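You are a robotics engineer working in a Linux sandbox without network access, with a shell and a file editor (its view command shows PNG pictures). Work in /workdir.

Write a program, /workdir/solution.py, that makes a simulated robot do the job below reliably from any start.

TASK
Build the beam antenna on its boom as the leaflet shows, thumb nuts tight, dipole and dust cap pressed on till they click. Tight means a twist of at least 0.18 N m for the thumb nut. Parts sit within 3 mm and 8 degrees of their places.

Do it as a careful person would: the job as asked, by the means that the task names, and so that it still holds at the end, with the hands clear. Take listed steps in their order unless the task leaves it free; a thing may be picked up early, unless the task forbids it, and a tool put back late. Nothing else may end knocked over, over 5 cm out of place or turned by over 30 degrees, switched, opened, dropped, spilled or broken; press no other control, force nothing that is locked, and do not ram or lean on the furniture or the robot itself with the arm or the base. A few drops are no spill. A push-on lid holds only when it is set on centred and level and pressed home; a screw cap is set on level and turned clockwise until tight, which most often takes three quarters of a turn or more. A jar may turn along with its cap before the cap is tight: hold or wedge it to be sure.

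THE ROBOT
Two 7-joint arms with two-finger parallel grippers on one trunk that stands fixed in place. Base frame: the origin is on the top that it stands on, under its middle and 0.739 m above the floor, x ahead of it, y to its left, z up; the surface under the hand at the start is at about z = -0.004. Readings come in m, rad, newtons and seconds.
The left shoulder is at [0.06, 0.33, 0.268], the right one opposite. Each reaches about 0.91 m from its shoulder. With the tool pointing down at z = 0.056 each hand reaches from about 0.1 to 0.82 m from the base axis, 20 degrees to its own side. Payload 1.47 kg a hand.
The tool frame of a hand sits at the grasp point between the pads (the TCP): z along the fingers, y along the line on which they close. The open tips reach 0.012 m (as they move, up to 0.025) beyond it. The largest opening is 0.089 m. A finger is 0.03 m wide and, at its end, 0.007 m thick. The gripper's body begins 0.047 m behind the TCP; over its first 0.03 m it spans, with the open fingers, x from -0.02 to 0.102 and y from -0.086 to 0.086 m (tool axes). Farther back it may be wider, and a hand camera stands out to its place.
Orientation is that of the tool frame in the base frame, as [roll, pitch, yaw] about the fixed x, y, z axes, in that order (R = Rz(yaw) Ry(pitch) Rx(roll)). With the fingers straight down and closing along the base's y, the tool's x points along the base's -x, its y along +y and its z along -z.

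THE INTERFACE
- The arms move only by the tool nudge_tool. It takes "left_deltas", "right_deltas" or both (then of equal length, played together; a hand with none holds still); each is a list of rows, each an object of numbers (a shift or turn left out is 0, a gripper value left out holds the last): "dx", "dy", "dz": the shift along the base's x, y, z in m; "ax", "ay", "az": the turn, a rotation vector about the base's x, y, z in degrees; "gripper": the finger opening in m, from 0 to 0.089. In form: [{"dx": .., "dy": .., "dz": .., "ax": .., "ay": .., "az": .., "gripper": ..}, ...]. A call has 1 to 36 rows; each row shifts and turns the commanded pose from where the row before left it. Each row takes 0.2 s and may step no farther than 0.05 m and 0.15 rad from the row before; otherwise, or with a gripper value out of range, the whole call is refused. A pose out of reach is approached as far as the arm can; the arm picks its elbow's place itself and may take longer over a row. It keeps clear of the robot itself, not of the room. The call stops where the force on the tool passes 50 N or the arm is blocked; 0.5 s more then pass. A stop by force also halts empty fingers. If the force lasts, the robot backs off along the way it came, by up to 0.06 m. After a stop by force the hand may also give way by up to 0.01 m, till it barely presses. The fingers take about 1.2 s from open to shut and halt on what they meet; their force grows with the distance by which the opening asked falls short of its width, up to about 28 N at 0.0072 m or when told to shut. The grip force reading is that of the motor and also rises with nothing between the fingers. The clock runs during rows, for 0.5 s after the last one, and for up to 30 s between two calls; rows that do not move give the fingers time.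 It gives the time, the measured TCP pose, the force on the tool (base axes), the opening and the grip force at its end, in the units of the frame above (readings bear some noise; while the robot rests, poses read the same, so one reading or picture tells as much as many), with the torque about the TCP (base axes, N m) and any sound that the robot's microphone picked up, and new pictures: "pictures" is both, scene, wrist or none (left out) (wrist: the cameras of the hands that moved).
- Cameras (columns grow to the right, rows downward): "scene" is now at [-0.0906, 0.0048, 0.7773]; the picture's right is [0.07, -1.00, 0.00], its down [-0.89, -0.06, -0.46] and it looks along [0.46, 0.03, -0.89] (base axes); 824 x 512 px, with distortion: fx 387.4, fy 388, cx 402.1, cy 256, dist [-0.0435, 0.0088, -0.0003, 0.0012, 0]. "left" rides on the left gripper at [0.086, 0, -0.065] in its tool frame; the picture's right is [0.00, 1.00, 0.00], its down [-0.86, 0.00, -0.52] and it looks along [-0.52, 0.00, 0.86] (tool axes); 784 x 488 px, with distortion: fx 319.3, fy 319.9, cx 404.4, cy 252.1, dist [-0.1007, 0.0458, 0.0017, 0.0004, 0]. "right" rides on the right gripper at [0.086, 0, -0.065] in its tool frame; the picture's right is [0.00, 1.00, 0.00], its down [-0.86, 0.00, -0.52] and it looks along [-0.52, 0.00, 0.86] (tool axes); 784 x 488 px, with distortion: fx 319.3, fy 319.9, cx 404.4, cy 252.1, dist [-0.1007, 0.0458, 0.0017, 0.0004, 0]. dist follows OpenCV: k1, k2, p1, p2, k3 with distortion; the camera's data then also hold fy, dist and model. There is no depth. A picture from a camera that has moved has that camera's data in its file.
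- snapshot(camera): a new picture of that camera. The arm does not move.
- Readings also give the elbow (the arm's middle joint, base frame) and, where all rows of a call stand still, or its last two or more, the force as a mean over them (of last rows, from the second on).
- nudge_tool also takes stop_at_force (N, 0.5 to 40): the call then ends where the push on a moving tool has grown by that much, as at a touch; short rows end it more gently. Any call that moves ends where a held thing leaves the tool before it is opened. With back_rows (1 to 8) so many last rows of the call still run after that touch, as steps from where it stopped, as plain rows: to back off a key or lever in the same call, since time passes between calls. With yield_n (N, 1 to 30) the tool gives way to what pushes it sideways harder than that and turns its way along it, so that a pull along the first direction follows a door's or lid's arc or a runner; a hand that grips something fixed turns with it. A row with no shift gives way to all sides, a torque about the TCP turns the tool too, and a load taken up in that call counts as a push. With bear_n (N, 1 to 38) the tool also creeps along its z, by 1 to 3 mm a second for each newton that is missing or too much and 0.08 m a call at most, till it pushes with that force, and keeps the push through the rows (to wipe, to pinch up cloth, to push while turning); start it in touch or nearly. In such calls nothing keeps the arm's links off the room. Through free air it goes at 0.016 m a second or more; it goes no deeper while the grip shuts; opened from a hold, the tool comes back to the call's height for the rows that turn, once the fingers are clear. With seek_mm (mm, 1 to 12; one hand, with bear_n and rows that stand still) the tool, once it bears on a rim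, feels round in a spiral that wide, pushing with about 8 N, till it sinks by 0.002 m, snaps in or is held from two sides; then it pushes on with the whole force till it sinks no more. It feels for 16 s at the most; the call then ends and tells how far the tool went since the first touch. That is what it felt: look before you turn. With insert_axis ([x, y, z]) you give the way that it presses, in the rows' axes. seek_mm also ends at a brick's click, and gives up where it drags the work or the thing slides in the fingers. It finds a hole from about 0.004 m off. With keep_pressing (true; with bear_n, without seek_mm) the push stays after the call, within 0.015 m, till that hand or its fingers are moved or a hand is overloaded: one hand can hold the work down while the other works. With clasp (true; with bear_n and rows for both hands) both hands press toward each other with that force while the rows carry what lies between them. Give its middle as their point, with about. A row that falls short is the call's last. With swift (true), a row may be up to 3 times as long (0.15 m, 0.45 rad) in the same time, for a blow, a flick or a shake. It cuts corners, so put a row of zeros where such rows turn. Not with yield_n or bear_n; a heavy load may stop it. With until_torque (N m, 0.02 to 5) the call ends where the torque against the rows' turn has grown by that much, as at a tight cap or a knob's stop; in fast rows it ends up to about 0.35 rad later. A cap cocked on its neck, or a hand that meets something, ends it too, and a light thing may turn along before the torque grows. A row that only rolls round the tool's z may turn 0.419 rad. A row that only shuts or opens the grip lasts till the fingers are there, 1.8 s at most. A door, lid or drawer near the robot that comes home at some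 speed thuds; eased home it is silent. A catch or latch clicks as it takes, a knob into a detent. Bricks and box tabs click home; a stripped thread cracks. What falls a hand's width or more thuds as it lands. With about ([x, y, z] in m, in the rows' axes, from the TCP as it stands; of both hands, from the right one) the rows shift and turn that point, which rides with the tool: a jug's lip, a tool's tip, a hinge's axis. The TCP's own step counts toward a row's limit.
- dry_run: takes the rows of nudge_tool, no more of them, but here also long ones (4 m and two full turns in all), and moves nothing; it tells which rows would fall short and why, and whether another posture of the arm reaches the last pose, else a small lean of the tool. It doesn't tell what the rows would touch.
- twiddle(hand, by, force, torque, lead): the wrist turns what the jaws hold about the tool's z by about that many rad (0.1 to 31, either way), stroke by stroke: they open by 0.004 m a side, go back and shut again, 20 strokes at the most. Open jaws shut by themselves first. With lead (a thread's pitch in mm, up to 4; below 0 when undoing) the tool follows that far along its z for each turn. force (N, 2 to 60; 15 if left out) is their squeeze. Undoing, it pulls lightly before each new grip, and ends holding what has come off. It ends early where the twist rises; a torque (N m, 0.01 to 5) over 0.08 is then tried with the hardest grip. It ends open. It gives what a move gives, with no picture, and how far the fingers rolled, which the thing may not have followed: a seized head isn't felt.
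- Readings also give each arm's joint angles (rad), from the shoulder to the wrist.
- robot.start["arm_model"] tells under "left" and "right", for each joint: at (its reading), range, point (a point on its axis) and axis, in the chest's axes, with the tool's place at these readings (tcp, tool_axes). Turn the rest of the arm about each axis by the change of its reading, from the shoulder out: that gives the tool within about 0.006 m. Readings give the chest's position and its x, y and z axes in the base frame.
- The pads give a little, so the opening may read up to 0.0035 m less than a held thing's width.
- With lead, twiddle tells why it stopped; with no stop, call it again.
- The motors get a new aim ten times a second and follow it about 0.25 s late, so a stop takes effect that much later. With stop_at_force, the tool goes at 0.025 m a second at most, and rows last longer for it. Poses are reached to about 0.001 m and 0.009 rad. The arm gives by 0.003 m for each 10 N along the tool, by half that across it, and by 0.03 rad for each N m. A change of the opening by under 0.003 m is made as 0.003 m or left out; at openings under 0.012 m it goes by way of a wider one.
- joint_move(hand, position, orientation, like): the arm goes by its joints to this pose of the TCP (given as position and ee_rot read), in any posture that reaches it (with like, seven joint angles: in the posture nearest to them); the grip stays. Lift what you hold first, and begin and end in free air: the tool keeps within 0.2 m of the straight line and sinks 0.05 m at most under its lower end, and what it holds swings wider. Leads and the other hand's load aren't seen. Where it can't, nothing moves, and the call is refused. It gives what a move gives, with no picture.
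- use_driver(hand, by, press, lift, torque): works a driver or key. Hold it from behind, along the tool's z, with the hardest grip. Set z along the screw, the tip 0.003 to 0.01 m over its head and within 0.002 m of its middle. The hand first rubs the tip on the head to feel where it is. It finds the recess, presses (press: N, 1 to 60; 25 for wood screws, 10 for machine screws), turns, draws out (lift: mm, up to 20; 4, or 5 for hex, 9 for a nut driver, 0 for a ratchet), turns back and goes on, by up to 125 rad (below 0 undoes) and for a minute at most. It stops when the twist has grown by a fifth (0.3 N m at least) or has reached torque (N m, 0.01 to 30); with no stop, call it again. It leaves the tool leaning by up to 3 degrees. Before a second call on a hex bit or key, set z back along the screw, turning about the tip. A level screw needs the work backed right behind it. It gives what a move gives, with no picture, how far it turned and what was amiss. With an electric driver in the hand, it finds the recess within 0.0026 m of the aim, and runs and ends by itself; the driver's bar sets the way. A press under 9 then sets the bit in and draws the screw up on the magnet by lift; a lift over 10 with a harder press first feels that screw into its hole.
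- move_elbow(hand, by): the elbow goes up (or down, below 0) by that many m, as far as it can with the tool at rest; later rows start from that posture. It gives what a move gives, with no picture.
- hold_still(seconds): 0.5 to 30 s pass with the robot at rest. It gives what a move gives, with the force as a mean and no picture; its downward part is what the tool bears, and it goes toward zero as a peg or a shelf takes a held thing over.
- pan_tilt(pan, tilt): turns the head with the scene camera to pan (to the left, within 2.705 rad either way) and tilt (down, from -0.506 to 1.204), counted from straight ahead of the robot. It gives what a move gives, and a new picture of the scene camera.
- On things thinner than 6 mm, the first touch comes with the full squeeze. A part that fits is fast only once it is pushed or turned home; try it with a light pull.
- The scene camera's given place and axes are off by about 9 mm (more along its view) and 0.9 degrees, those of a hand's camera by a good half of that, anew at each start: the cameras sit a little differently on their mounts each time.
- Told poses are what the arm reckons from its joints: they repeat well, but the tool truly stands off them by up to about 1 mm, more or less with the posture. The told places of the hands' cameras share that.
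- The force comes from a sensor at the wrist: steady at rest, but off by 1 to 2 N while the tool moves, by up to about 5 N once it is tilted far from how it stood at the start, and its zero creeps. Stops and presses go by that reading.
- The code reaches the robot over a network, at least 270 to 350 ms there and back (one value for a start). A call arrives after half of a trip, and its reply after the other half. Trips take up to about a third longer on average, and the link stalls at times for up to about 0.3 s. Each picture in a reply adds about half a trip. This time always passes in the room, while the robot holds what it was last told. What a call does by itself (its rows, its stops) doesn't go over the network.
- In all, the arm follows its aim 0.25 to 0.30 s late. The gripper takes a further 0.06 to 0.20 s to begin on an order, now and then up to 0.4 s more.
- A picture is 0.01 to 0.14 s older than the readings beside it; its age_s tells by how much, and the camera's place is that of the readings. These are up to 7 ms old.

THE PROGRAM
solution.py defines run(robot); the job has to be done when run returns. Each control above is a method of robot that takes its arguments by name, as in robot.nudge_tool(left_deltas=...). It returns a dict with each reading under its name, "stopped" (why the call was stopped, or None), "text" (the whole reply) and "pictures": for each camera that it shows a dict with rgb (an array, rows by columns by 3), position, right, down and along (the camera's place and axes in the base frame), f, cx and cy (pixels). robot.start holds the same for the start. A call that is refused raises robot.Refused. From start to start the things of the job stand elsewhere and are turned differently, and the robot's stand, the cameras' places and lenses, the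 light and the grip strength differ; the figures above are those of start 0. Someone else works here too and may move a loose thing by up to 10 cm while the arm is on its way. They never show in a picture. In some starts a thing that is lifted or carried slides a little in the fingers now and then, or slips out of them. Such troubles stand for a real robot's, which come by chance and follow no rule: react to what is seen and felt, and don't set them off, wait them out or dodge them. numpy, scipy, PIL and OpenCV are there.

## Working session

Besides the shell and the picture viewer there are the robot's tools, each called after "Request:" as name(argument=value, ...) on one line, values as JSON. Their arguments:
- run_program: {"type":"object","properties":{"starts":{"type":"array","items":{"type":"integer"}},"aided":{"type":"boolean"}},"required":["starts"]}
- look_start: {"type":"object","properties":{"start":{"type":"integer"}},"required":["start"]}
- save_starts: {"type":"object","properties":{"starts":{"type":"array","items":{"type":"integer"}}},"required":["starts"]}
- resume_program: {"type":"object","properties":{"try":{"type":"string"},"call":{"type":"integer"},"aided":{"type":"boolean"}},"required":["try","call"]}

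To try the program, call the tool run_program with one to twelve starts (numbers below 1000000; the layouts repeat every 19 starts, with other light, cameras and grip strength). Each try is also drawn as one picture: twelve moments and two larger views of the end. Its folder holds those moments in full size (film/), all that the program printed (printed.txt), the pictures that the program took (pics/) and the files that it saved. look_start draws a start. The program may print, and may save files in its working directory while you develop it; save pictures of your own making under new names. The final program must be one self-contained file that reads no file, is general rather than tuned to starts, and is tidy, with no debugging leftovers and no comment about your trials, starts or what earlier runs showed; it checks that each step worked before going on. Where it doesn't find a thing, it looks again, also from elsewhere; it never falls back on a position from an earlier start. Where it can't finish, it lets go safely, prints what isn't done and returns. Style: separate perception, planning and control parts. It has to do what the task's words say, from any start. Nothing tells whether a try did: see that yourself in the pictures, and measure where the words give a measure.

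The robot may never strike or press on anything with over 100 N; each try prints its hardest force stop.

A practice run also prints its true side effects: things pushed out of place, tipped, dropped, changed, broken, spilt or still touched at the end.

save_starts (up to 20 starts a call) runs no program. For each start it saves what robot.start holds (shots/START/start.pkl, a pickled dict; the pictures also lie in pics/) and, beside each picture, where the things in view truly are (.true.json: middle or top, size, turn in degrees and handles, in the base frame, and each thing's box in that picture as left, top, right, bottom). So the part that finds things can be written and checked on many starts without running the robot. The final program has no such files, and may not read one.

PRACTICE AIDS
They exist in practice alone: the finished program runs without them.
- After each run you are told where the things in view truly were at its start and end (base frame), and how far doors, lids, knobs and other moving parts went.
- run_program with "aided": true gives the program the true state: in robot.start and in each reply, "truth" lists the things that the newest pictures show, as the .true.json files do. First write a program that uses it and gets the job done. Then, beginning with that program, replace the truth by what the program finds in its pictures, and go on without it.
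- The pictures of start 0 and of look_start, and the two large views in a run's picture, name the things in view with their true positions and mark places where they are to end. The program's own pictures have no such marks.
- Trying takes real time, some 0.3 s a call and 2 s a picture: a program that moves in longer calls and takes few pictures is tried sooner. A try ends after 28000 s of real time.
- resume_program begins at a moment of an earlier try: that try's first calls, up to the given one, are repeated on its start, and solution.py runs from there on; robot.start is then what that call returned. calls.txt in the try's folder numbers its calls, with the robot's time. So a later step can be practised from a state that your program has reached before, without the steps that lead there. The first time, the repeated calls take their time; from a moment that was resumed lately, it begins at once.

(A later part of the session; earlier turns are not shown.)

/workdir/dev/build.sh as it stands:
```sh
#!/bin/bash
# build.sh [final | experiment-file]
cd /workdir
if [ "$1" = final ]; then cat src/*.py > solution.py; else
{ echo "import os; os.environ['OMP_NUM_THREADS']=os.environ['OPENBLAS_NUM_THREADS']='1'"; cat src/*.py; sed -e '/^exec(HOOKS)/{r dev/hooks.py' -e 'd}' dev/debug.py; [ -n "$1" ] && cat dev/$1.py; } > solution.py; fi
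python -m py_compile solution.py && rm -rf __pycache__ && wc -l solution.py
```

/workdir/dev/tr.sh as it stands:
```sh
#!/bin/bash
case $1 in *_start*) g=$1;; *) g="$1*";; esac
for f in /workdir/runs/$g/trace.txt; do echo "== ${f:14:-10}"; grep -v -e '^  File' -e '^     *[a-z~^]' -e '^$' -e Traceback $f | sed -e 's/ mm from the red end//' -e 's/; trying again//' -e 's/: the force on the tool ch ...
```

```bash
cd /workdir; cat src/g_control.py; cat dev/x_tumble.py; cat dev/odd.sh
```

```text
# ======================================================================
# Control
# ======================================================================

WIDE_OPEN = 0.089


class Trouble(Exception):
    """A step did not work out; it may be tried again."""


class Link:
    """The line to the robot, which keeps its newest readings and the sounds that it has heard."""

    def __init__(self, robot):
        self.robot, self.readings, self.sounds = robot, dict(robot.start), ""

    def call(self, name, **arguments):
        try:
            reply = getattr(self.robot, name)(**arguments)
        except self.robot.Refused as refusal:
            raise Trouble(f"{name} was refused: {refusal}") from refusal
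        self.readings.update(reply)
        self.sounds += str(reply.get("heard", ""))
        return reply

    def picture(self, camera):
        return self.call("snapshot", camera=camera)["pictures"][camera]


class Hand:
    """One arm with its gripper and camera."""

    def __init__(self, link, side):
        self.link, self.side = link, side
        self.arm = Arm(link.readings["arm_model"][side], np.array(link.readings["chest position"]))
        self.told_camera = inverse(self.pose) @ View(link.readings["pictures"][side]).told
        self.mount = np.eye(4)
        self.other = self.bench = self.boom = None
        self.kind = self.held = self.width = None

    def read(self, name):
        return np.array(self.link.readings[f"{self.side}_{name}"], float)

    @property
    def pose(self):
        return pose(self.read("position"), Rotation.from_euler("xyz", self.read("ee_rot")).as_matrix())

    @property
    def posture(self):
        return self.read("joint angles")

    @property
    def opening(self):
        return float(self.read("opening"))

    @property
    def camera(self):
        return self.told_camera @ self.mount

    @property
    def part(self):
        """Where the held part is."""
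        return self.pose @ self.held

    def has_lost_part(self):
        return self.kind is not None and self.opening < max(self.width - 5 * MM, 0.3 * self.width)

    def holds_by_end(self):
        """Whether the jaws lie on the flat faces of a long part."""
        return self.kind.long and abs(self.held[1, 2]) > 0.5

    def load_balls(self):
        if self.kind is None:
            return np.zeros((0, 4))
        points = self.kind.shape.points
        points = apply(self.held, points[::len(points) // 40])
        return np.c_[points, np.zeros(len(points))]

    def balls(self, posture=None, loaded=True):
        on_tool = np.r_[hand_balls(self.opening), self.load_balls()[:None if loaded else 0]]
        middles, radii, _ = self.arm.balls(self.posture if posture is None else posture, on_tool)
        return middles[0], radii

    def planner(self, opening=None, other_balls=None):
        """For the hand as it is, or for the empty hand with that opening."""
        load = self.load_balls()[:None if opening is None else 0]
        return Planner(self.arm, self.bench, self.posture, self.opening if opening is None else opening,
                       load, other_balls or self.other.balls())

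    def view(self):
        """A picture from the resting hand, with the robot's own parts marked as covered."""
        self.link.call("hold_still", seconds=0.5)
        view = View(self.link.picture(self.side), self.mount)
        fingers = [corners * MM for corners, _ in finger_pieces(self.opening)]
        view.blocked = view.silhouette(fingers, self.pose, 4)
        middles, radii = self.balls()
        view.cover(middles[:18], radii[:18])
        view.cover(*self.other.balls())
        return view

    def nudge(self, rows, **options):
        return self.link.call("nudge_tool", **{self.side + "_deltas": rows}, **options)

    @staticmethod
    def rows(shift, twist=np.zeros(3), step=0.02):
        count = int(min(32, max(1, np.ceil(length(shift) / step), np.ceil(length(twist) / 0.1))))
        values = np.r_[shift, np.asarray(twist) / DEG] / count
        return [dict(zip(("dx", "dy", "dz", "ax", "ay", "az"), values.tolist()))] * count

    def offset(self, goal):
        now = self.pose
        return goal[:3, 3] - now[:3, 3], turn_vector(goal[:3, :3] @ now[:3, :3].T)

    def move(self, goal, step=0.02, **options):
        """Straight to a pose of the tool."""
        return self.nudge(self.rows(*self.offset(goal), step), **options)

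    def shift(self, by, step=0.02, **options):
        return self.nudge(self.rows(by, step=step), **options)

    def settle(self, goal):
        """To a nearby pose, as closely as the arm's steps of a millimetre and half a degree allow."""
        for _ in range(4):
            shift, twist = self.offset(goal)
            if np.abs(shift).max() < 0.62 * MM and np.abs(twist).max() < 0.4 * DEG:
                return
            self.nudge(self.rows(np.round(shift / MM) * MM, np.round(2 * twist / DEG) * DEG / 2, 0.01) + [{}] * 2)

    def feel(self, shift=np.zeros(3)):
        """Makes a small slow shift and gives the force on the tool at rest after it."""
        self.nudge(self.rows(shift, step=2 * MM) + [{}] * 2)
        return self.read("mean force")

    def ease(self, free, push, allowed=2.5):
        """Gives way to a sideways push; free is the force reading out of touch. Gives the push that is left."""
        for _ in range(3):
            if length(push[:2]) < allowed:
                break
            push = self.feel(np.round(0.9 * unit(push * [1, 1, 0])) * MM) - free
        return push

    def approach(self, goal):
        """Straight to a pose, giving up at a touch."""
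        stopped = self.move(goal, 5 * MM, stop_at_force=6)["stopped"]
        if stopped:
            raise Trouble(f"the {self.side} hand stopped: {stopped}")
        self.settle(goal)

    def grip(self, opening):
        return self.nudge([{"gripper": float(np.clip(opening, 0, WIDE_OPEN))}])

    def release(self, opening):
        self.grip(opening)
        self.kind = self.held = self.width = None

    def travel(self, goals):
        """By the joints to the first of these postures that has a clear way."""
        for room, goal in itertools.product((0.025, 0.014, 0.006), goals[:3]):
            if np.abs(goal - self.posture).max() < 0.003:
                return
            way = self.planner().way(goal, room)
            if way is not None and all(self._joint_move(posture) for posture in way):
                return
        raise Trouble(f"the {self.side} arm has no clear way")

    def _joint_move(self, posture):
        tool = self.arm.tools(posture)[0]
        try:
            reply = self.link.call("joint_move", hand=self.side, position=tool[:3, 3].tolist(), like=posture.tolist(),
                                   orientation=Rotation.from_matrix(tool[:3, :3]).as_euler("xyz").tolist())
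        except Trouble:
            return False
        if reply["stopped"]:
            raise Trouble(f"the {self.side} arm stopped: {reply['stopped']}")
        return True

    def parked(self):
        """A posture out to the arm's own side, clear of the work."""
        return np.array([np.sign(self.arm.shoulder[1]) * self.arm.axes[0, 2] * 0.9, -0.7, 0, 2.4, 0, 1.44, 0])

    def park(self):
        if np.abs(self.parked() - self.posture)[:6].max() > 0.15:
            self.travel([np.r_[self.parked()[:6], np.clip(self.posture[6], -1.5, 1.5)]])

def tumble(job,kind,rng):
    global grips
    g0=grips
    if not kind.long: grips=lambda k,d:[Grip(g.tool,g.width,g.cost+abs(angle_between(g.tool[:3,2],-Z)/DEG-45)/4) for g in g0(k,d)]
    try: hand=job.handler.fetch(kind)
    finally: grips=g0
    spots=free_spots(job.scout.bench,0.07); home=hand.arm.shoulder*[1,0.9,0]+0.32*X
    spots=spots[np.argsort(length(spots-home))[:4]]; T=[];C=[];P=[]
    for spot,a,tilt,h in itertools.product(spots,range(0,360,30),(55,-55) if kind.long else (150,135,120,-150,-135,-120,90,-90),(0.04,0.06,0.09)):
        p=pose(spot+h*Z,turn(a*DEG*Z)@turn(tilt*DEG*(Y if kind.long else hand.held[1,:3]))); t=p@inverse(hand.held)
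        if t[2,2]<0.3: T.append(t); P.append(p); C.append(30*h+(150-abs(tilt))/15)
    _,i,q=hand.planner(hand.width+0.02).ranked(T,C,0.008)[0]
    hand.travel([q]); hand.release(hand.width+0.02); say('TUMBLED',kind.name,show(P[i])); hand.shift(0.05*Z-0.02*T[i][:3,2]); job.link.call('hold_still',seconds=1)
    job.scout.bench.expect(kind,pose([*P[i][:2,3],job.scout.bench.level+0.01]))
def experiment(robot):
    job=Job(robot); job.set_up(); rng=np.random.default_rng(0)
    for i in (12,13,0,4,8):
        if D.t>1400: break
        seat=SEATS[i]
        try:
            if i!=12:
                try: tumble(job,seat.kind,rng)
                except (Trouble,IndexError) as e: say('tumble failed',e); job._recover()
            if i==8: job.fitter.screw_down=lambda h,s:None; job._sits=lambda *a:True
            job.build(seat)
        except Trouble as e:
            say('FAILED',e); job.finish()
    job.finish()
_c=Link.call
def _lim(self,*a,**k):
    if D.t>1700: raise RuntimeError('time')
    return _c(self,*a,**k)
Link.call=_lim
#!/bin/bash
# notable lines only, repeats within one build folded
W=${W:-170} /workdir/dev/tr.sh $1 $2 $3 | awk '/^==/{print; delete n; b=""; next} /## build/{delete n; b=$0; next} / miss /{m++; next} /hole:/{if(m>2)print "   misses",m; m=0} /TUMBLED|FAILED|failed|PRINT|SLID|EMPTY|REFUSED|BOOM|## [^b]|END|Error/ || (/ > / && !/twiddle|heard: snap$/) || (/identify/ && /tilt ([2-9][0-9]|1[0-9][0-9])$/) {k=$0; gsub(/[-0-9. ]/,"",k); if (n[k]++<'${N:-2}') {if(b)print b; b=""; print}}' 
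```

```bash
cd /workdir; dev/build.sh; cat dev/debug.py | head -120
```

```text
2237 solution.py


# ---- debug ----
import os, pickle, time, traceback, functools
cv2.setNumThreads(1)
np.set_printoptions(precision=2, suppress=True, linewidth=170)
def show(p): return '[%s | %s]'%(' '.join('%.1f'%v for v in p[:3,3]*1000),' '.join('%.1f'%v for v in Rotation.from_matrix(p[:3,:3]).as_euler('xyz',degrees=True)))
class D: log=None; n=0; t=0; truth=[]; out=None; job=None; calls=[]
def say(*a):
    line='%3d %4.0f '%(D.n,D.t)+' '.join(str(x) for x in a)
    if D.out: D.out.write(line+'\n'); D.out.flush()
    else: _print(line)
def _slim(r):
    r=dict(r); r['pictures']={c:{k:v for k,v in p.items() if k!='rgb'} for c,p in (r.get('pictures') or {}).items()}; return r
def _fmt(v):
    if isinstance(v,np.ndarray) and v.shape==(4,4): return show(v)
    if isinstance(v,(float,np.floating)): return '%.4g'%v
    if isinstance(v,(Kind,Seat)): return v.name[:18]
    if isinstance(v,Hand): return v.side
    if isinstance(v,Grip): return 'grip(w%.0f lean%.0f c%.1f)'%(v.width/MM,angle_between(v.tool[:3,2],-Z)/DEG,v.cost)
    if isinstance(v,tuple): return ' '.join(_fmt(x) for x in v)
    if isinstance(v,(bool,np.bool_,str,int)): return str(v)
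    return ''
_call=Link.call
def _logged(self,name,**a):
    try: r=_call(self,name,**a)
    except Trouble as e:
        D.n+=1
        if D.log: pickle.dump((name,a,str(e)),D.log); D.log.flush()
        say('REFUSED',str(e)[:200]); raise
    D.n+=1; D.t=r.get('time_s',D.t)
    if r.get('truth'): D.truth=r['truth']
    if D.log: pickle.dump((name,a,_slim(r)),D.log); D.log.flush()
    extra=[l for l in r['text'].split('\n') if l and not l.startswith(('left','right','time_s','chest','head','Picture','picture'))]
    if name in('nudge_tool','twiddle','joint_move','hold_still') and (r.get('stopped') or name=='twiddle' or 'bear_n' in a or r.get('heard')):
        h=a.get('hand') or ('left' if 'left_deltas' in a else 'right')
        say('   >',name,{k:v for k,v in a.items() if 'deltas' not in k and k not in('position','like','orientation','hand','insert_axis')},'z%.1f'%(r[h+'_position'][2]*1000),'F',r[h+'_force'],' | '.join(extra)[:260])
    return r
Link.call=_logged
def trace(owner,name,before=False):
    f=getattr(owner,name,None) if owner else globals().get(name)
    if f is None: return
    @functools.wraps(f)
    def g(*a,**k):
        if before: say('##',name,_fmt(a))
        try: r=f(*a,**k)
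        except Trouble as e: say('!!',name,_fmt(a),'TROUBLE',e); raise
        if not before: say(name,_fmt(a),'->',_fmt(r))
        return r
    if owner: setattr(owner,name,g)
    else: globals()[name]=g
def true_near(kind,p):
    T=[x for x in D.truth if x['name'].endswith(kind.name)]
    if not T: return ''
    x=min(T,key=lambda x:length(np.array(x['centre'])-p[:3,3]))
    return 'err %s yaw %s tilt %s'%(((p[:3,3]-x['centre'])*1000).round(1),x.get('yaw'),x.get('tilt'))
exec(HOOKS)
_run=run
def run(robot):
    if type(robot).__name__ not in ('Replay','Sim'):
        D.log=open('log.pkl','wb'); D.out=open('trace.txt','w'); pickle.dump(('start',{},_slim(robot.start)),D.log)
    D.truth=robot.start.get('truth',[])
    t=time.process_time()
    try: (globals().get('experiment') or _run)(robot)
    except Exception: say(traceback.format_exc())
    say('END cpu %.0f'%(time.process_time()-t))
    if D.log: print(' '*3000)
```

Request:
run_program(starts=[19,20,22,27,36,37], aided=true)

```text
start 19: the program ran to its end; ended at 2141 s after 969 calls; force stops 0; side effects: none; picture: runs/019_start19/film.png
truly, at the start (base frame, m): element saddle middle [0.216, 0.057, 0.005], turned 132.0 degrees; red element middle [0.308, 0.356, 0.017], turned -75.0 degrees; element saddle middle [0.383, -0.179, 0.007], turned 66.0 degrees; gold element middle [0.289, 0.429, 0.017], turned -75.0 degrees; element saddle middle [0.246, -0.425, 0.005], turned -128.0 degrees; green element middle [0.318, 0.319, 0.017], turned -75.0 degrees; element saddle middle [0.226, -0.348, 0.005], turned -26.0 degrees; blue element middle [0.298, 0.393, 0.017], turned -75.0 degrees; thumb nut middle [0.133, -0.145, 0.002], turned 118.0 degrees; thumb nut middle [0.17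, -0.26, 0.002], turned 101.0 degrees; thumb nut middle [0.576, -0.236, 0.002], turned 118.0 degrees; thumb nut middle [0.511, -0.2, 0.002], turned 178.0 degrees; loop dipole middle [0.329, 0.274, 0.025], turned -75.0 degrees; dust cap middle [0.334, -0.464, 0.002], turned -11.0 degrees; antenna boom middle [0.313, 0.019, 0.043], turned -82.0 degrees; antenna leaflet middle [0.563, 0.069, 0.127], turned -83.0 degrees
truly, at the end (base frame, m): element saddle middle [0.291, 0.181, 0.068], turned 98.0 degrees; red element middle [0.291, 0.181, 0.079], turned -82.0 degrees; element saddle middle [0.312, 0.028, 0.068], turned -81.0 degrees; gold element middle [0.312, 0.028, 0.079], turned -82.0 degrees; element saddle middle [0.336, -0.141, 0.068], turned -83.0 degrees; green element middle [0.324, -0.056, 0.079], turned -82.0 degrees; element saddle middle [0.324, -0.056, 0.068], turned -83.0 degrees; blue element middle [0.335, -0.141, 0.079], turned -84.0 degrees; thumb nut middle [0.291, 0.181, 0.09], turned 176.0 degrees; thumb nut middle [0.312, 0.027, 0.09], turned 52.0 degrees; thumb nut middle [0.336, -0.141, 0.09], turned 100.0 degrees; thumb nut middle [0.324, -0.057, 0.09], turned -173.0 degrees; loop dipole middle [0.301, 0.106, 0.089], turned -82.0 degrees; dust cap middle [0.301, 0.106, 0.106], turned 138.0 degrees; pink channel crystal middle [0.221, 0.544, 0.021], turned -82.0 degrees; repeater antenna middle [0.326, 0.559, 0.041], turned -82.0 degrees

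start 20: the program ran to its end; ended at 1924 s after 806 calls; force stops 0; side effects: none; picture: runs/019_start20/film.png
truly, at the start (base frame, m): element saddle middle [0.28, -0.228, 0.014], turned -28.0 degrees; red element middle [0.374, 0.374, 0.022], turned -91.0 degrees; element saddle middle [0.63, -0.357, 0.01], turned 110.0 degrees; gold element middle [0.375, 0.45, 0.022], turned -91.0 degrees; element saddle middle [0.485, -0.023, 0.01], turned -92.0 degrees; green element middle [0.373, 0.336, 0.022], turned -91.0 degrees; element saddle middle [0.463, -0.467, 0.01], turned 30.0 degrees; blue element middle [0.375, 0.412, 0.022], turned -91.0 degrees; thumb nut middle [0.319, -0.276, 0.015], turned -176.0 degrees; thumb nut middle [0.33, -0.336, 0.015], turned -116.0 degrees; thumb nut middle [0.2, -0.379, 0.007], turned 117.0 degrees; thumb nut middle [0.504, -0.31, 0.008], turned -12.0 degrees; loop dipole middle [0.324, 0.276, 0.021], turned -126.0 degrees; dust cap middle [0.461, -0.365, 0.015], turned 28.0 degrees; antenna leaflet middle [0.618, 0.041, 0.132], turned -87.0 degrees; antenna boom middle [0.365, 0.017, 0.048], turned -88.0 degrees
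truly, at the end (base frame, m): element saddle middle [0.364, 0.175, 0.073], turned 91.0 degrees; red element middle [0.363, 0.175, 0.084], turned -89.0 degrees; element saddle middle [0.369, -0.149, 0.073], turned -89.0 degrees; gold element middle [0.366, 0.02, 0.084], turned 92.0 degrees; element saddle middle [0.366, 0.019, 0.073], turned -88.0 degrees; green element middle [0.368, -0.064, 0.084], turned -89.0 degrees; element saddle middle [0.368, -0.064, 0.073], turned 91.0 degrees; blue element middle [0.369, -0.149, 0.084], turned -88.0 degrees; thumb nut middle [0.366, 0.02, 0.095], turned -124.0 degrees; thumb nut middle [0.368, -0.065, 0.095], turned -90.0 degrees; thumb nut middle [0.363, 0.175, 0.095], turned 70.0 degrees; thumb nut middle [0.369, -0.15, 0.095], turned 17.0 degrees; loop dipole middle [0.365, 0.1, 0.094], turned 91.0 degrees; dust cap middle [0.365, 0.1, 0.111], turned 40.0 degrees; plan key middle [0.276, 0.546, 0.031], turned -88.0 degrees; steward radio middle [0.278, -0.717, 0.078], turned -90.0 degrees

start 22: the program ran to its end; ended at 2178 s after 948 calls; force stops 0; side effects: none; picture: runs/019_start22/film.png
truly, at the start (base frame, m): element saddle middle [0.398, -0.296, 0.014], turned 21.0 degrees; red element middle [0.23, 0.397, 0.017], turned -60.0 degrees; element saddle middle [0.304, -0.18, 0.014], turned 142.0 degrees; gold element middle [0.192, 0.463, 0.017], turned -60.0 degrees; element saddle middle [0.375, -0.4, 0.006], turned -33.0 degrees; green element middle [0.248, 0.364, 0.017], turned -60.0 degrees; element saddle middle [0.39, -0.023, 0.006], turned -163.0 degrees; blue element middle [0.211, 0.43, 0.017], turned -60.0 degrees; thumb nut middle [0.475, -0.212, 0.002],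 turned -26.0 degrees; thumb nut middle [0.4, -0.174, 0.01], turned 72.0 degrees; thumb nut middle [0.356, -0.218, 0.01], turned 176.0 degrees; thumb nut middle [0.265, -0.435, 0.002], turned -94.0 degrees; loop dipole middle [0.375, 0.383, 0.011], turned 32.0 degrees; dust cap middle [0.333, -0.264, 0.01], turned -49.0 degrees; antenna leaflet middle [0.527, 0.075, 0.127], turned -89.0 degrees; antenna boom middle [0.29, 0.058, 0.043], turned -87.0 degrees
truly, at the end (base frame, m): element saddle middle [0.295, -0.02, 0.069], turned 94.0 degrees; red element middle [0.28, 0.22, 0.079], turned 93.0 degrees; element saddle middle [0.28, 0.22, 0.069], turned 93.0 degrees; gold element middle [0.289, 0.066, 0.079], turned -87.0 degrees; element saddle middle [0.289, 0.066, 0.069], turned 93.0 degrees; green element middle [0.294, -0.02, 0.079], turned -87.0 degrees; element saddle middle [0.299, -0.104, 0.069], turned -87.0 degrees; blue element middle [0.299, -0.104, 0.079], turned -86.0 degrees; thumb nut middle [0.3, -0.105, 0.09], turned 6.0 degrees; thumb nut middle [0.295, -0.02, 0.09], turned 51.0 degrees; thumb nut middle [0.29, 0.065, 0.09], turned -117.0 degrees; thumb nut middle [0.28, 0.22, 0.09], turned 73.0 degrees; loop dipole middle [0.285, 0.145, 0.089], turned -86.0 degrees; dust cap middle [0.285, 0.145, 0.107], turned 42.0 degrees; steward radio middle [0.22, -0.678, 0.073], turned -89.0 degrees; steward radio middle [0.331, -0.671, 0.073], turned -85.0 degrees

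start 27: the program ran to its end; ended at 1973 s after 849 calls; force stops 0; side effects: none; picture: runs/019_start27/film.png
truly, at the start (base frame, m): element saddle middle [0.358, -0.4, 0.008], turned -46.0 degrees; red element middle [0.37, 0.471, 0.019], turned -91.0 degrees; element saddle middle [0.457, -0.24, 0.016], turned -61.0 degrees; gold element middle [0.37, 0.547, 0.019], turned -91.0 degrees; element saddle middle [0.227, 0.008, 0.008], turned 159.0 degrees; green element middle [0.369, 0.433, 0.019], turned -91.0 degrees; element saddle middle [0.449, -0.124, 0.012], turned 163.0 degrees; blue element middle [0.37, 0.509, 0.019], turned -91.0 degrees; thumb nut middle [0.304, -0.268, 0.012], turned -102.0 degrees; thumb nut middle [0.541, -0.288, 0.004], turned 56.0 degrees; thumb nut middle [0.45, -0.452, 0.004], turned -103.0 degrees; thumb nut middle [0.376, -0.192, 0.012], turned -136.0 degrees; loop dipole middle [0.296, 0.371, 0.017], turned 180.0 degrees; dust cap middle [0.139, -0.128, 0.005], turned -127.0 degrees; parts board middle [0.379, -0.238, 0.001], turned -85.0 degrees; antenna leaflet middle [0.586, 0.082, 0.13], turned -86.0 degrees
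truly, at the end (base frame, m): element saddle middle [0.344, 0.001, 0.071], turned 92.0 degrees; red element middle [0.334, 0.242, 0.081], turned 92.0 degrees; element saddle middle [0.348, -0.082, 0.071], turned -87.0 degrees; gold element middle [0.34, 0.087, 0.081], turned -85.0 degrees; element saddle middle [0.333, 0.242, 0.071], turned -87.0 degrees; green element middle [0.343, 0.001, 0.081], turned 93.0 degrees; element saddle middle [0.34, 0.088, 0.071], turned -86.0 degrees; blue element middle [0.348, -0.083, 0.081], turned 93.0 degrees; thumb nut middle [0.333, 0.242, 0.092], turned -70.0 degrees; thumb nut middle [0.344, 0.002, 0.092], turned 48.0 degrees; thumb nut middle [0.348, -0.083, 0.092], turned -88.0 degrees; thumb nut middle [0.34, 0.087, 0.092], turned -100.0 degrees; loop dipole middle [0.336, 0.167, 0.092], turned -88.0 degrees; dust cap middle [0.336, 0.167, 0.109], turned -65.0 degrees; steward radio middle [0.26, -0.655, 0.076], turned -89.0 degrees; steward radio middle [0.151, -0.659, 0.076], turned -84.0 degrees

start 36: the program ran to its end; ended at 4840 s after 2324 calls; force stops 0; side effects: none; picture: runs/019_start36/film.png
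truly, at the start (base frame, m): element saddle middle [0.516, -0.377, 0.006], turned -16.0 degrees; red element middle [0.326, 0.377, 0.018], turned -89.0 degrees; element saddle middle [0.171, -0.088, 0.006], turned 44.0 degrees; gold element middle [0.325, 0.453, 0.018], turned -89.0 degrees; element saddle middle [0.254, -0.022, 0.006], turned 2.0 degrees; green element middle [0.327, 0.339, 0.018], turned -89.0 degrees; element saddle middle [0.143, -0.215, 0.006], turned 83.0 degrees; blue element middle [0.325, 0.415, 0.018], turned -89.0 degrees; thumb nut middle [0.465, -0.255, 0.003], turned -155.0 degrees; thumb nut middle [0.241, -0.344, 0.011], turned -159.0 degrees; thumb nut middle [0.29, -0.221, 0.011], turned -134.0 degrees; thumb nut middle [0.173, -0.38, 0.003], turned -60.0 degrees; loop dipole middle [0.216, 0.283, 0.011], turned -176.0 degrees; dust cap middle [0.339, -0.344, 0.011], turned 154.0 degrees; parts board middle [0.319, -0.319, 0.0], turned -102.0 degrees; antenna boom middle [0.37, 0.01, 0.044], turned -102.0 degrees
truly, at the end (base frame, m): element saddle middle [0.335, -0.149, 0.069], turned 79.0 degrees; red element middle [0.403, 0.168, 0.079], turned -100.0 degrees; element saddle middle [0.371, 0.017, 0.069], turned -102.0 degrees; gold element middle [0.371, 0.017, 0.079], turned -102.0 degrees; element saddle middle [0.353, -0.066, 0.069], turned -101.0 degrees; green element middle [0.354, -0.066, 0.079], turned -101.0 degrees; element saddle middle [0.404, 0.168, 0.069], turned -100.0 degrees; blue element middle [0.335, -0.149, 0.079], turned -100.0 degrees; thumb nut middle [0.336, -0.149, 0.09], turned -163.0 degrees; thumb nut middle [0.371, 0.018, 0.09], turned -165.0 degrees; thumb nut middle [0.353, -0.066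, 0.09], turned -144.0 degrees; thumb nut middle [0.404, 0.169, 0.09], turned -95.0 degrees; loop dipole middle [0.212, -0.012, 0.015], turned -90.0 degrees; dust cap middle [0.339, -0.344, 0.011], turned 154.0 degrees; steward radio middle [0.214, -0.703, 0.074], turned -100.0 degrees; steward radio middle [0.106, -0.68, 0.074], turned -104.0 degrees

start 37: the program ran to its end; ended at 1535 s after 807 calls; force stops 1, the hardest at 50 N; side effects: none; picture: runs/019_start37/film.png
truly, at the start (base frame, m): element saddle middle [0.155, 0.061, 0.011], turned 79.0 degrees; red element middle [0.354, 0.391, 0.022], turned -69.0 degrees; element saddle middle [0.237, 0.016, 0.011], turned 179.0 degrees; gold element middle [0.327, 0.462, 0.022], turned -69.0 degrees; element saddle middle [0.48, -0.277, 0.015], turned 145.0 degrees; green element middle [0.367, 0.355, 0.022], turned -69.0 degrees; element saddle middle [0.135, -0.24, 0.011], turned 91.0 degrees; blue element middle [0.34, 0.426, 0.022], turned -69.0 degrees; thumb nut middle [0.249, -0.363, 0.015], turned -167.0 degrees; thumb nut middle [0.14, -0.125, 0.007], turned 148.0 degrees; thumb nut middle [0.445, -0.077, 0.007], turned -152.0 degrees; thumb nut middle [0.496, -0.436, 0.007], turned -161.0 degrees; loop dipole middle [0.5, 0.201, 0.015], turned 167.0 degrees; dust cap middle [0.209, -0.079, 0.008], turned -101.0 degrees; antenna boom middle [0.352, 0.024, 0.048], turned -99.0 degrees; antenna leaflet middle [0.603, -0.011, 0.133], turned -99.0 degrees
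truly, at the end (base frame, m): element saddle middle [0.376, 0.186, 0.074], turned 82.0 degrees; red element middle [0.377, 0.186, 0.084], turned -99.0 degrees; element saddle middle [0.353, 0.031, 0.074], turned 81.0 degrees; gold element middle [0.353, 0.031, 0.084], turned -101.0 degrees; element saddle middle [0.327, -0.136, 0.074], turned -100.0 degrees; green element middle [0.34, -0.052, 0.084], turned -99.0 degrees; element saddle middle [0.34, -0.052, 0.074], turned 81.0 degrees; blue element middle [0.327, -0.136, 0.084], turned -99.0 degrees; thumb nut middle [0.355, 0.03, 0.115], turned -144.0 degrees; thumb nut middle [0.376, 0.185, 0.095], turned 148.0 degrees; thumb nut middle [0.353, 0.032, 0.101], turned -144.0 degrees; thumb nut middle [0.144, -0.046, 0.007], turned 82.0 degrees; loop dipole middle [0.5, 0.201, 0.015], turned 167.0 degrees; dust cap middle [0.209, -0.079, 0.008], turned -101.0 degrees; steward radio middle [0.24, -0.697, 0.079], turned -97.0 degrees; steward radio middle [0.131, -0.68, 0.079], turned -101.0 degrees
```

```bash
cd /workdir; dev/odd.sh 019
```

```text
== 019_start19
104 170 ## build saddle 186
112 185 identify saddle [382.4 -179.3 7.4 | -43.0 90.0 56.6] 0.65 err [-0.6 -0.3 0.4] yaw 66.0 tilt 90
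119 200 PRINT the saddle has been moved
132 216 identify saddle [465.4 -155.0 5.2 | 180.0 0.0 -81.5] 0.32 err [ 1.4 -1. -1.8] yaw 100.0 tilt 90
153 257 ## put_down right
157 270 > {'stop_at_force': 3} z24.8 F [-1.2, -0.6, 0.0] stopped in row 12 (right hand) TOUCH
428 694 ## build blue element 356
449 729 inspect SLID [ 1.8 -3. 0.1] sup 0.89 open 11.9 err [2.3 0.8 2.1] yaw -75.0 tilt 1
537 1013 ## build thumb nut 186
556 1044 inspect SLID [ 2.6 -3.5 -0. ] sup 0.65 open 25.2 err [4.5 2.4 1.4] yaw 101.0 tilt 0
   misses 17
727 1611 ## build thumb nut 356
751 1650 > joint_move {} z158.2 F [-0.8, 0.5, -0.8] heard: thud | stopped (right hand): the held thing left the tool
753 1653 PRINT the right arm stopped: stopped (right hand): the held thing left the tool
808 1890 ## build dipole 106
882 2006 ## press_home left dipole 106 mm from
913 2052 ## build dust cap 106
938 2091 inspect SLID [ 1.6 -2.5 3.6] sup 0.74 open 20.4 err [ 1.6 -0.3 3. ] yaw 138.0 tilt 0
969 2141 PRINT The antenna is built.
969 2141 END cpu 63
== 019_start20
386 625 ## build blue element 356
405 661 inspect SLID [ 0.3 -1.7 0.3] sup 0.91 open 12.1 err [0.4 0.4 0.7] yaw -91.0 tilt 0
429 699 ## build thumb nut 31
475 778 PRINT the thumb nut 31 does not show on its stud
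612 1448 ## build thumb nut 356
639 1491 inspect SLID [ 0.8 1.4 -0. ] sup 0.81 open 25.4 err [1. 1.4 1.5] yaw 33.0 tilt 1
666 1686 ## build dipole 106
674 1700 identify dipole [323.1 274.7 20.7 | 116.2 90.0 -33.7] 0.62 err [-0.9 -1.3 -0.3] yaw -124.0 tilt 90
677 1708 identify dipole [323.9 275.3 21.0 | -66.7 -90.0 -83.3] 0.69 err [-0.1 -0.7 -0. ] yaw -124.0 tilt 90
687 1730 > {'stop_at_force': 12} z76.4 F [1.0, 10.5, -5.1] stopped in row 10 (left hand) TOUCH
689 1731 ## pass_on left
712 1771 BOOM not seen
713 1773 ## find_boom_again right
720 1787 PRINT the boom has been moved
754 1838 ## build dust cap 106
806 1924 PRINT The antenna is built.
806 1924 END cpu 55
== 019_start22
256 426 ## build red element 31
275 460 inspect SLID [ 0.1 -1.8 -0. ] sup 0.93 open 12.1 err [0.9 0.3 0.9] yaw -60.0 tilt 0
275 460 ## put_down left
279 475 > {'stop_at_force': 3} z36.9 F [0.4, 0.0, -1.0] stopped in row 13 (left hand) TOUCH
324 554 ## build gold element 186
345 593 inspect SLID [ 0.9 -2.5 0.1] sup 0.85 open 12.1 err [1.5 0.6 0.9] yaw -60.0 tilt 0
345 593 ## put_down left
349 604 > {'stop_at_force': 3} z36.4 F [-0.1, 0.6, -0.1] stopped in row 12 (left hand) TOUCH
399 684 ## build green element 271
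419 719 ## put_down left
423 732 > {'stop_at_force': 3} z34.8 F [0.1, 0.4, -0.7] stopped in row 13 (left hand) TOUCH
469 809 ## build blue element 356
489 846 inspect SLID [ 1.3 -2.4 -0. ] sup 0.84 open 12.1 err [2.2 1.1 1.4] yaw -60.0 tilt 0
489 846 ## put_down left
492 855 > {'stop_at_force': 3} z36.1 F [0.3, 0.6, 0.4] stopped in row 8 (left hand) TOUCH
765 1876 ## build dipole 106
773 1889 identify dipole [375.1 382.5 10.6 | -97.0 -90.0 39.3] 0.61 err [ 0.1 -0.5 -0.4] yaw 32.0 tilt 90
776 1896 identify dipole [374.7 382.7 9.8 | -107.9 -90.0 49.5] 0.78 err [-0.3 -0.3 -1.2] yaw 32.0 tilt 90
788 1920 ## pass_on left
794 1929 REFUSED joint_move was refused: it found no way there; nothing moved
795 1929 REFUSED joint_move was refused: it found no way there; nothing moved
797 1932 PRINT the right arm has no clear way
797 1932 ## pass_on left
805 1940 PRINT the right arm has no clear way
805 1940 ## put_down left
810 1954 > {'stop_at_force': 3} z27.7 F [0.8, 0.1, -0.4] stopped in row 8 (left hand) TOUCH
890 2085 ## build dust cap 106
948 2178 PRINT The antenna is built.
948 2178 END cpu 76
== 019_start27
280 456 ## build gold element 186
300 490 inspect SLID [-0. -1.4 0.3] sup 0.86 open 11.9 err [ 0.6 -0.4 0.8] yaw -91.0 tilt 1
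645 1643 ## build dipole 106
662 1668 identify dipole [21.1 266.3 52.6 | -176.7 53.6 110.9] 0.16 err [-274.9 -104.7 35.6] yaw 180.0 tilt 91
665 1674 identify dipole [64.8 276.8 10.2 | 147.2 79.4 73.2] 0.20 err [-231.2 -94.2 -6.8] yaw 180.0 tilt 91
665 1674 EMPTY dipole [121.6 292.7 20.9 | -0.0 0.0 -11.5]
686 1712 ## pass_on left
755 1822 ## build dust cap 106
812 1914 ## press_home right dust cap 106 mm fr
849 1973 PRINT The antenna is built.
849 1973 END cpu 57
== 019_start36
107 172 ## build saddle 186
123 198 PRINT the saddle has been moved
174 282 ## build saddle 271
193 322 EMPTY saddle [232.7 297.0 5.2 | -0.0 -0.0 167.9]
412 670 ## build blue element 356
432 704 inspect SLID [ 0.1 -1.6 0.2] sup 0.84 open 12.4 err [ 0.1 -0.2 0.4] yaw -89.0 tilt 3
456 739 ## build thumb nut 31
479 780 PRINT the thumb nut has shifted in the fingers
   misses 3
710 1743 ## build dipole 106
718 1759 identify dipole [216.1 282.5 12.1 | 87.8 90.0 2.5] 0.73 err [ 0.1 -0.5 1.1] yaw -176.0 tilt 90
730 1780 ## pass_on left
864 1999 PRINT the dipole 106 does not find its mate
957 2148 PRINT the dipole 106 does not find its mate
957 2148 ## put_down right
961 2158 > {'stop_at_force': 3} z33.8 F [1.3, -0.9, 0.3] stopped in row 12 (right hand) TOUCH
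976 2186 EMPTY dipole [239.8 119.4 17.8 | 0.0 0.0 90.0]
983 2198 EMPTY dipole [43.2 243.5 19.3 | -0.0 0.0 -50.3]
1019 2257 identify dipole [-15.4 -320.2 21.2 | -174.3 45.6 129.6] 0.17 err [-255.4 -440.2 6.2] yaw -90.0 tilt 180
1185 2586 PRINT no loose dipole was found
1255 2727 ## put_down left
1259 2738 > {'stop_at_force': 3} z35.2 F [1.3, 0.5, 0.4] stopped in row 11 (left hand) TOUCH
1472 3142 PRINT no loose dipole was found
1669 3511 REFUSED joint_move was refused: it found no way there; nothing moved
1670 3511 REFUSED joint_move was refused: it found no way there; nothing moved
1686 3566 PRINT the right arm has no clear way
2323 4838 PRINT Stopped: no loose dipole was found.
2324 4840 PRINT Not done: dipole 106, dust cap 106 mm from the red end
2324 4840 END cpu 551
== 019_start37
   misses 40
297 498 ## build gold element 186
317 534 inspect SLID [ 0.3 -2.1 0.2] sup 0.83 open 12.1 err [ 0.4 -0.4 0.7] yaw -69.0 tilt 0
322 542 inspect SLID [-0. 2.9 0.2] sup 0.86 open 12.1 err [ 0.6 -0.5 1. ] yaw -99.0 tilt 0
335 562 > {} z109.8 F [0.1, 0.0, -0.7] stops so far: 1, the hardest at 50 N | stopped in row 3 (left hand): the force on the tool passed its limit at 50 N (the readings a
489 962 ## build thumb nut 186
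505 993 > {'stop_at_force': 4} z30.8 F [-0.8, 0.3, 1.1] stops so far: 1, the hardest at 50 N | stopped in row 11 (right hand) TOUCH
508 999 PRINT the fingers met something beside the thumb nut
523 1028 > {'stop_at_force': 4} z31.9 F [-0.1, -0.4, 0.9] stops so far: 1, the hardest at 50 N | stopped in row 11 (right hand) TOUCH
526 1035 PRINT the fingers met something beside the thumb nut
548 1070 inspect SLID [ 0.9 3.1 -0. ] sup 0.71 open 25.2 err [ 0.3 -0.2 1. ] yaw -153.0 tilt 0
562 1092 > {} z133.2 F [-0.3, -0.5, 0.8] stops so far: 1, the hardest at 50 N | stopped in row 3 (right hand): the held thing left the tool
564 1096 PRINT the thumb nut does not go down
573 1115 EMPTY thumb nut [353.5 32.2 9.3 | 0.0 0.0 0.0]
594 1153 inspect SLID [-2.2 3.3 -1.4] sup 0.72 open 25.2 err [-1. 2.3 -1.2] yaw -169.0 tilt 0
621 1198 PRINT the thumb nut 186 does not show on its stud
623 1199 ## near_seat right thumb nut 186 mm f
655 1251 PRINT the right hand stopped: stopped in row 3 (right hand) TOUCH
658 1256 PRINT the right hand stopped: stopped in row 3 (right hand) TOUCH
658 1256 ## put_down right
690 1314 > {'stop_at_force': 6} z152.3 F [0.3, 0.4, 0.3] stops so far: 1, the hardest at 50 N | stopped in row 2 (left hand) TOUCH
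691 1316 PRINT the left hand stopped: stopped in row 2 (left hand) TOUCH
693 1319 > {'stop_at_force': 6} z152.2 F [0.3, 0.3, -0.1] stops so far: 1, the hardest at 50 N | stopped in row 3 (left hand) TOUCH
694 1321 PRINT the left hand stopped: stopped in row 3 (left hand) TOUCH
694 1321 ## put_down left
729 1385 ## put_down right
765 1456 ## put_down left
798 1514 PRINT Stopped: the left hand stopped: stopped in row 3 (left hand) TOUCH
807 1534 PRINT Not done: thumb nut 186, thumb nut 271 mm from the red end, thumb nut 356 mm from the red end, dipole 106 mm from the red end, dust cap 106 mm from the red
807 1534 END cpu 61
```

View /workdir/runs/019_start19/film.png

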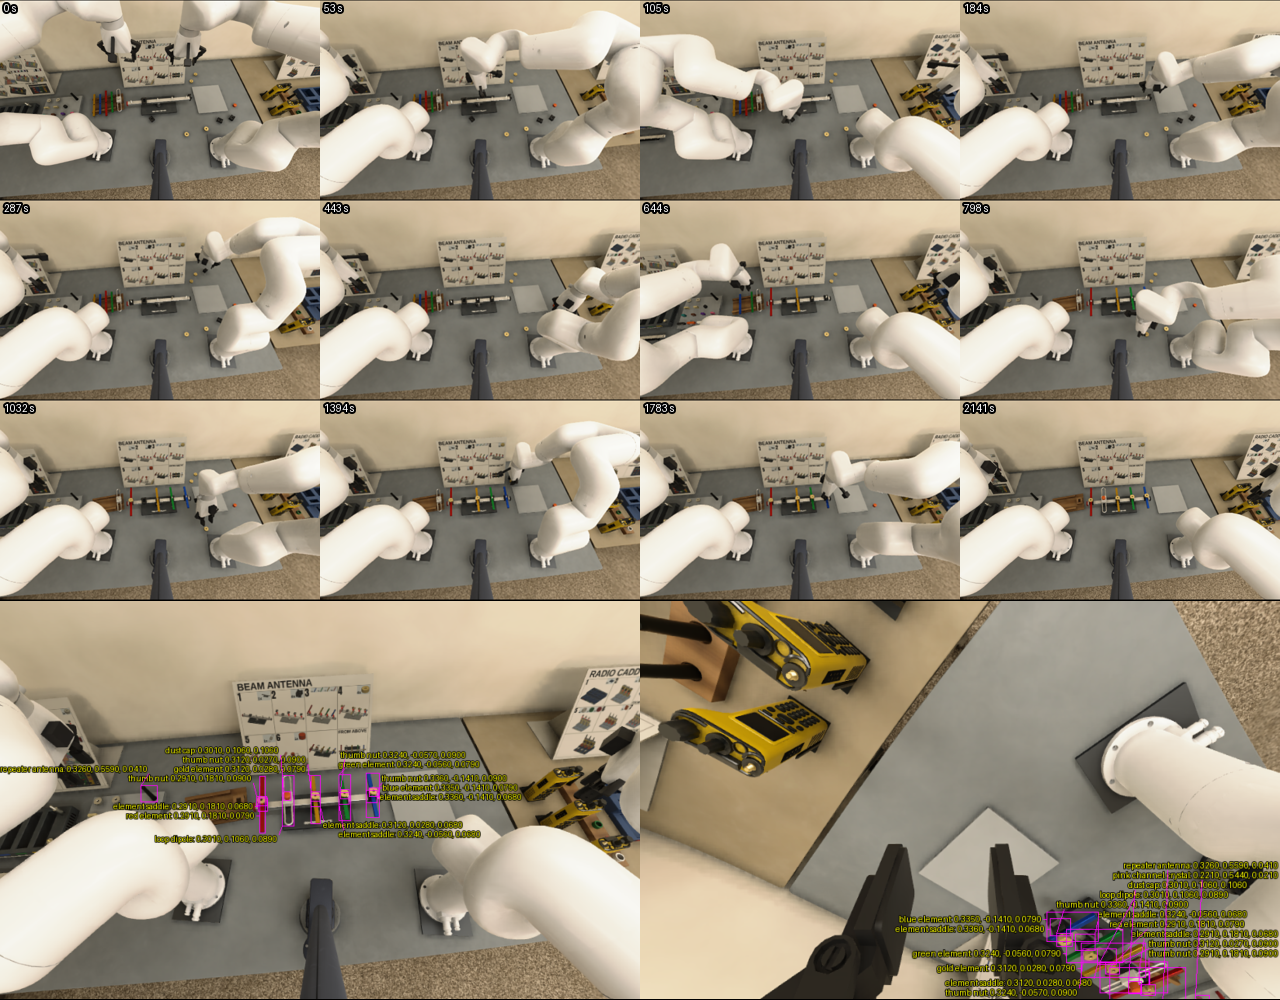

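```bash
cd /workdir; W=200 dev/tr.sh 019_start37 225 345 | cut -c1-170
```

```text
== 019_start37
227 390 inspect [ 0.1 0. -0. ] sup 0.60 open 24.0 err [-0.5 -0.6 -0.9] yaw 146.0 tilt 18
232 398 inspect [-0. -0. -0.] sup 0.72 open 24.0 err [ 0.1 0. -0.6] yaw -98.0 tilt 1
239 409 hole: part [-0.8 -0.2 19.9] seen [-0.5 -1.1 -0. ] cam [ 0. 0.9 -0.5] F [ 0. -0.1 -0. ]
251 427 on_seat 0.1 err [-0.8 -0.4 -0.8] yaw -99.0 tilt 0
251 427 ## build red element 31
259 440 identify red element [353.8 390.3 21.1 | -0.0 0.0 -69.1] 0.97 err [-0.2 -0.7 -0.9] yaw -69.0 tilt 0
259 440 take left grip(w12 lean0 c0.2) slant 0 spare 16
272 461 inspect [ 0. -0.1 0. ] sup 0.73 open 12.1 err [-0.3 -0. -0.4] yaw -69.0 tilt 0
277 468 inspect [-0.1 -0.1 0. ] sup 0.81 open 12.1 err [-0.6 -0.1 -0.5] yaw -99.0 tilt 0
285 481 hole: part [ 0.2 -0.1 10.4] seen [ 0.3 -0.6 0. ] cam [-0. 1. -0.] F [0.1 0. 0.1]
297 498 on_seat -0.4 err [-1.2 -0.9 -0.5] yaw -99.0 tilt 0
297 498 ## build gold element 186
304 510 identify gold element [326.7 461.0 21.4 | 0.0 0.0 -69.1] 0.97 err [-0.3 -1. -0.6] yaw -69.0 tilt 0
304 510 take left grip(w12 lean0 c0.2) slant 0 spare 16
317 534 inspect SLID [ 0.3 -2.1 0.2] sup 0.83 open 12.1 err [ 0.4 -0.4 0.7] yaw -69.0 tilt 0
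322 542 inspect SLID [-0. 2.9 0.2] sup 0.86 open 12.1 err [ 0.6 -0.5 1. ] yaw -99.0 tilt 0
330 555 hole: part [-0.3 0. 9.3] seen [ 0.3 -0. -0.1] cam [-0. 1. -0.] F [-0.1 -0.1 0.1]
335 562 > {} z109.8 F [0.1, 0.0, -0.7] stops so far: 1, the hardest at 50 N | stopped in row 3 (left hand): the force on the tool passed its limit at 50 N (the readings a
340 569 on_seat -0.2 err [-0.4 -0.2 -0.2] yaw -99.0 tilt 0
340 569 ## build green element 271
```

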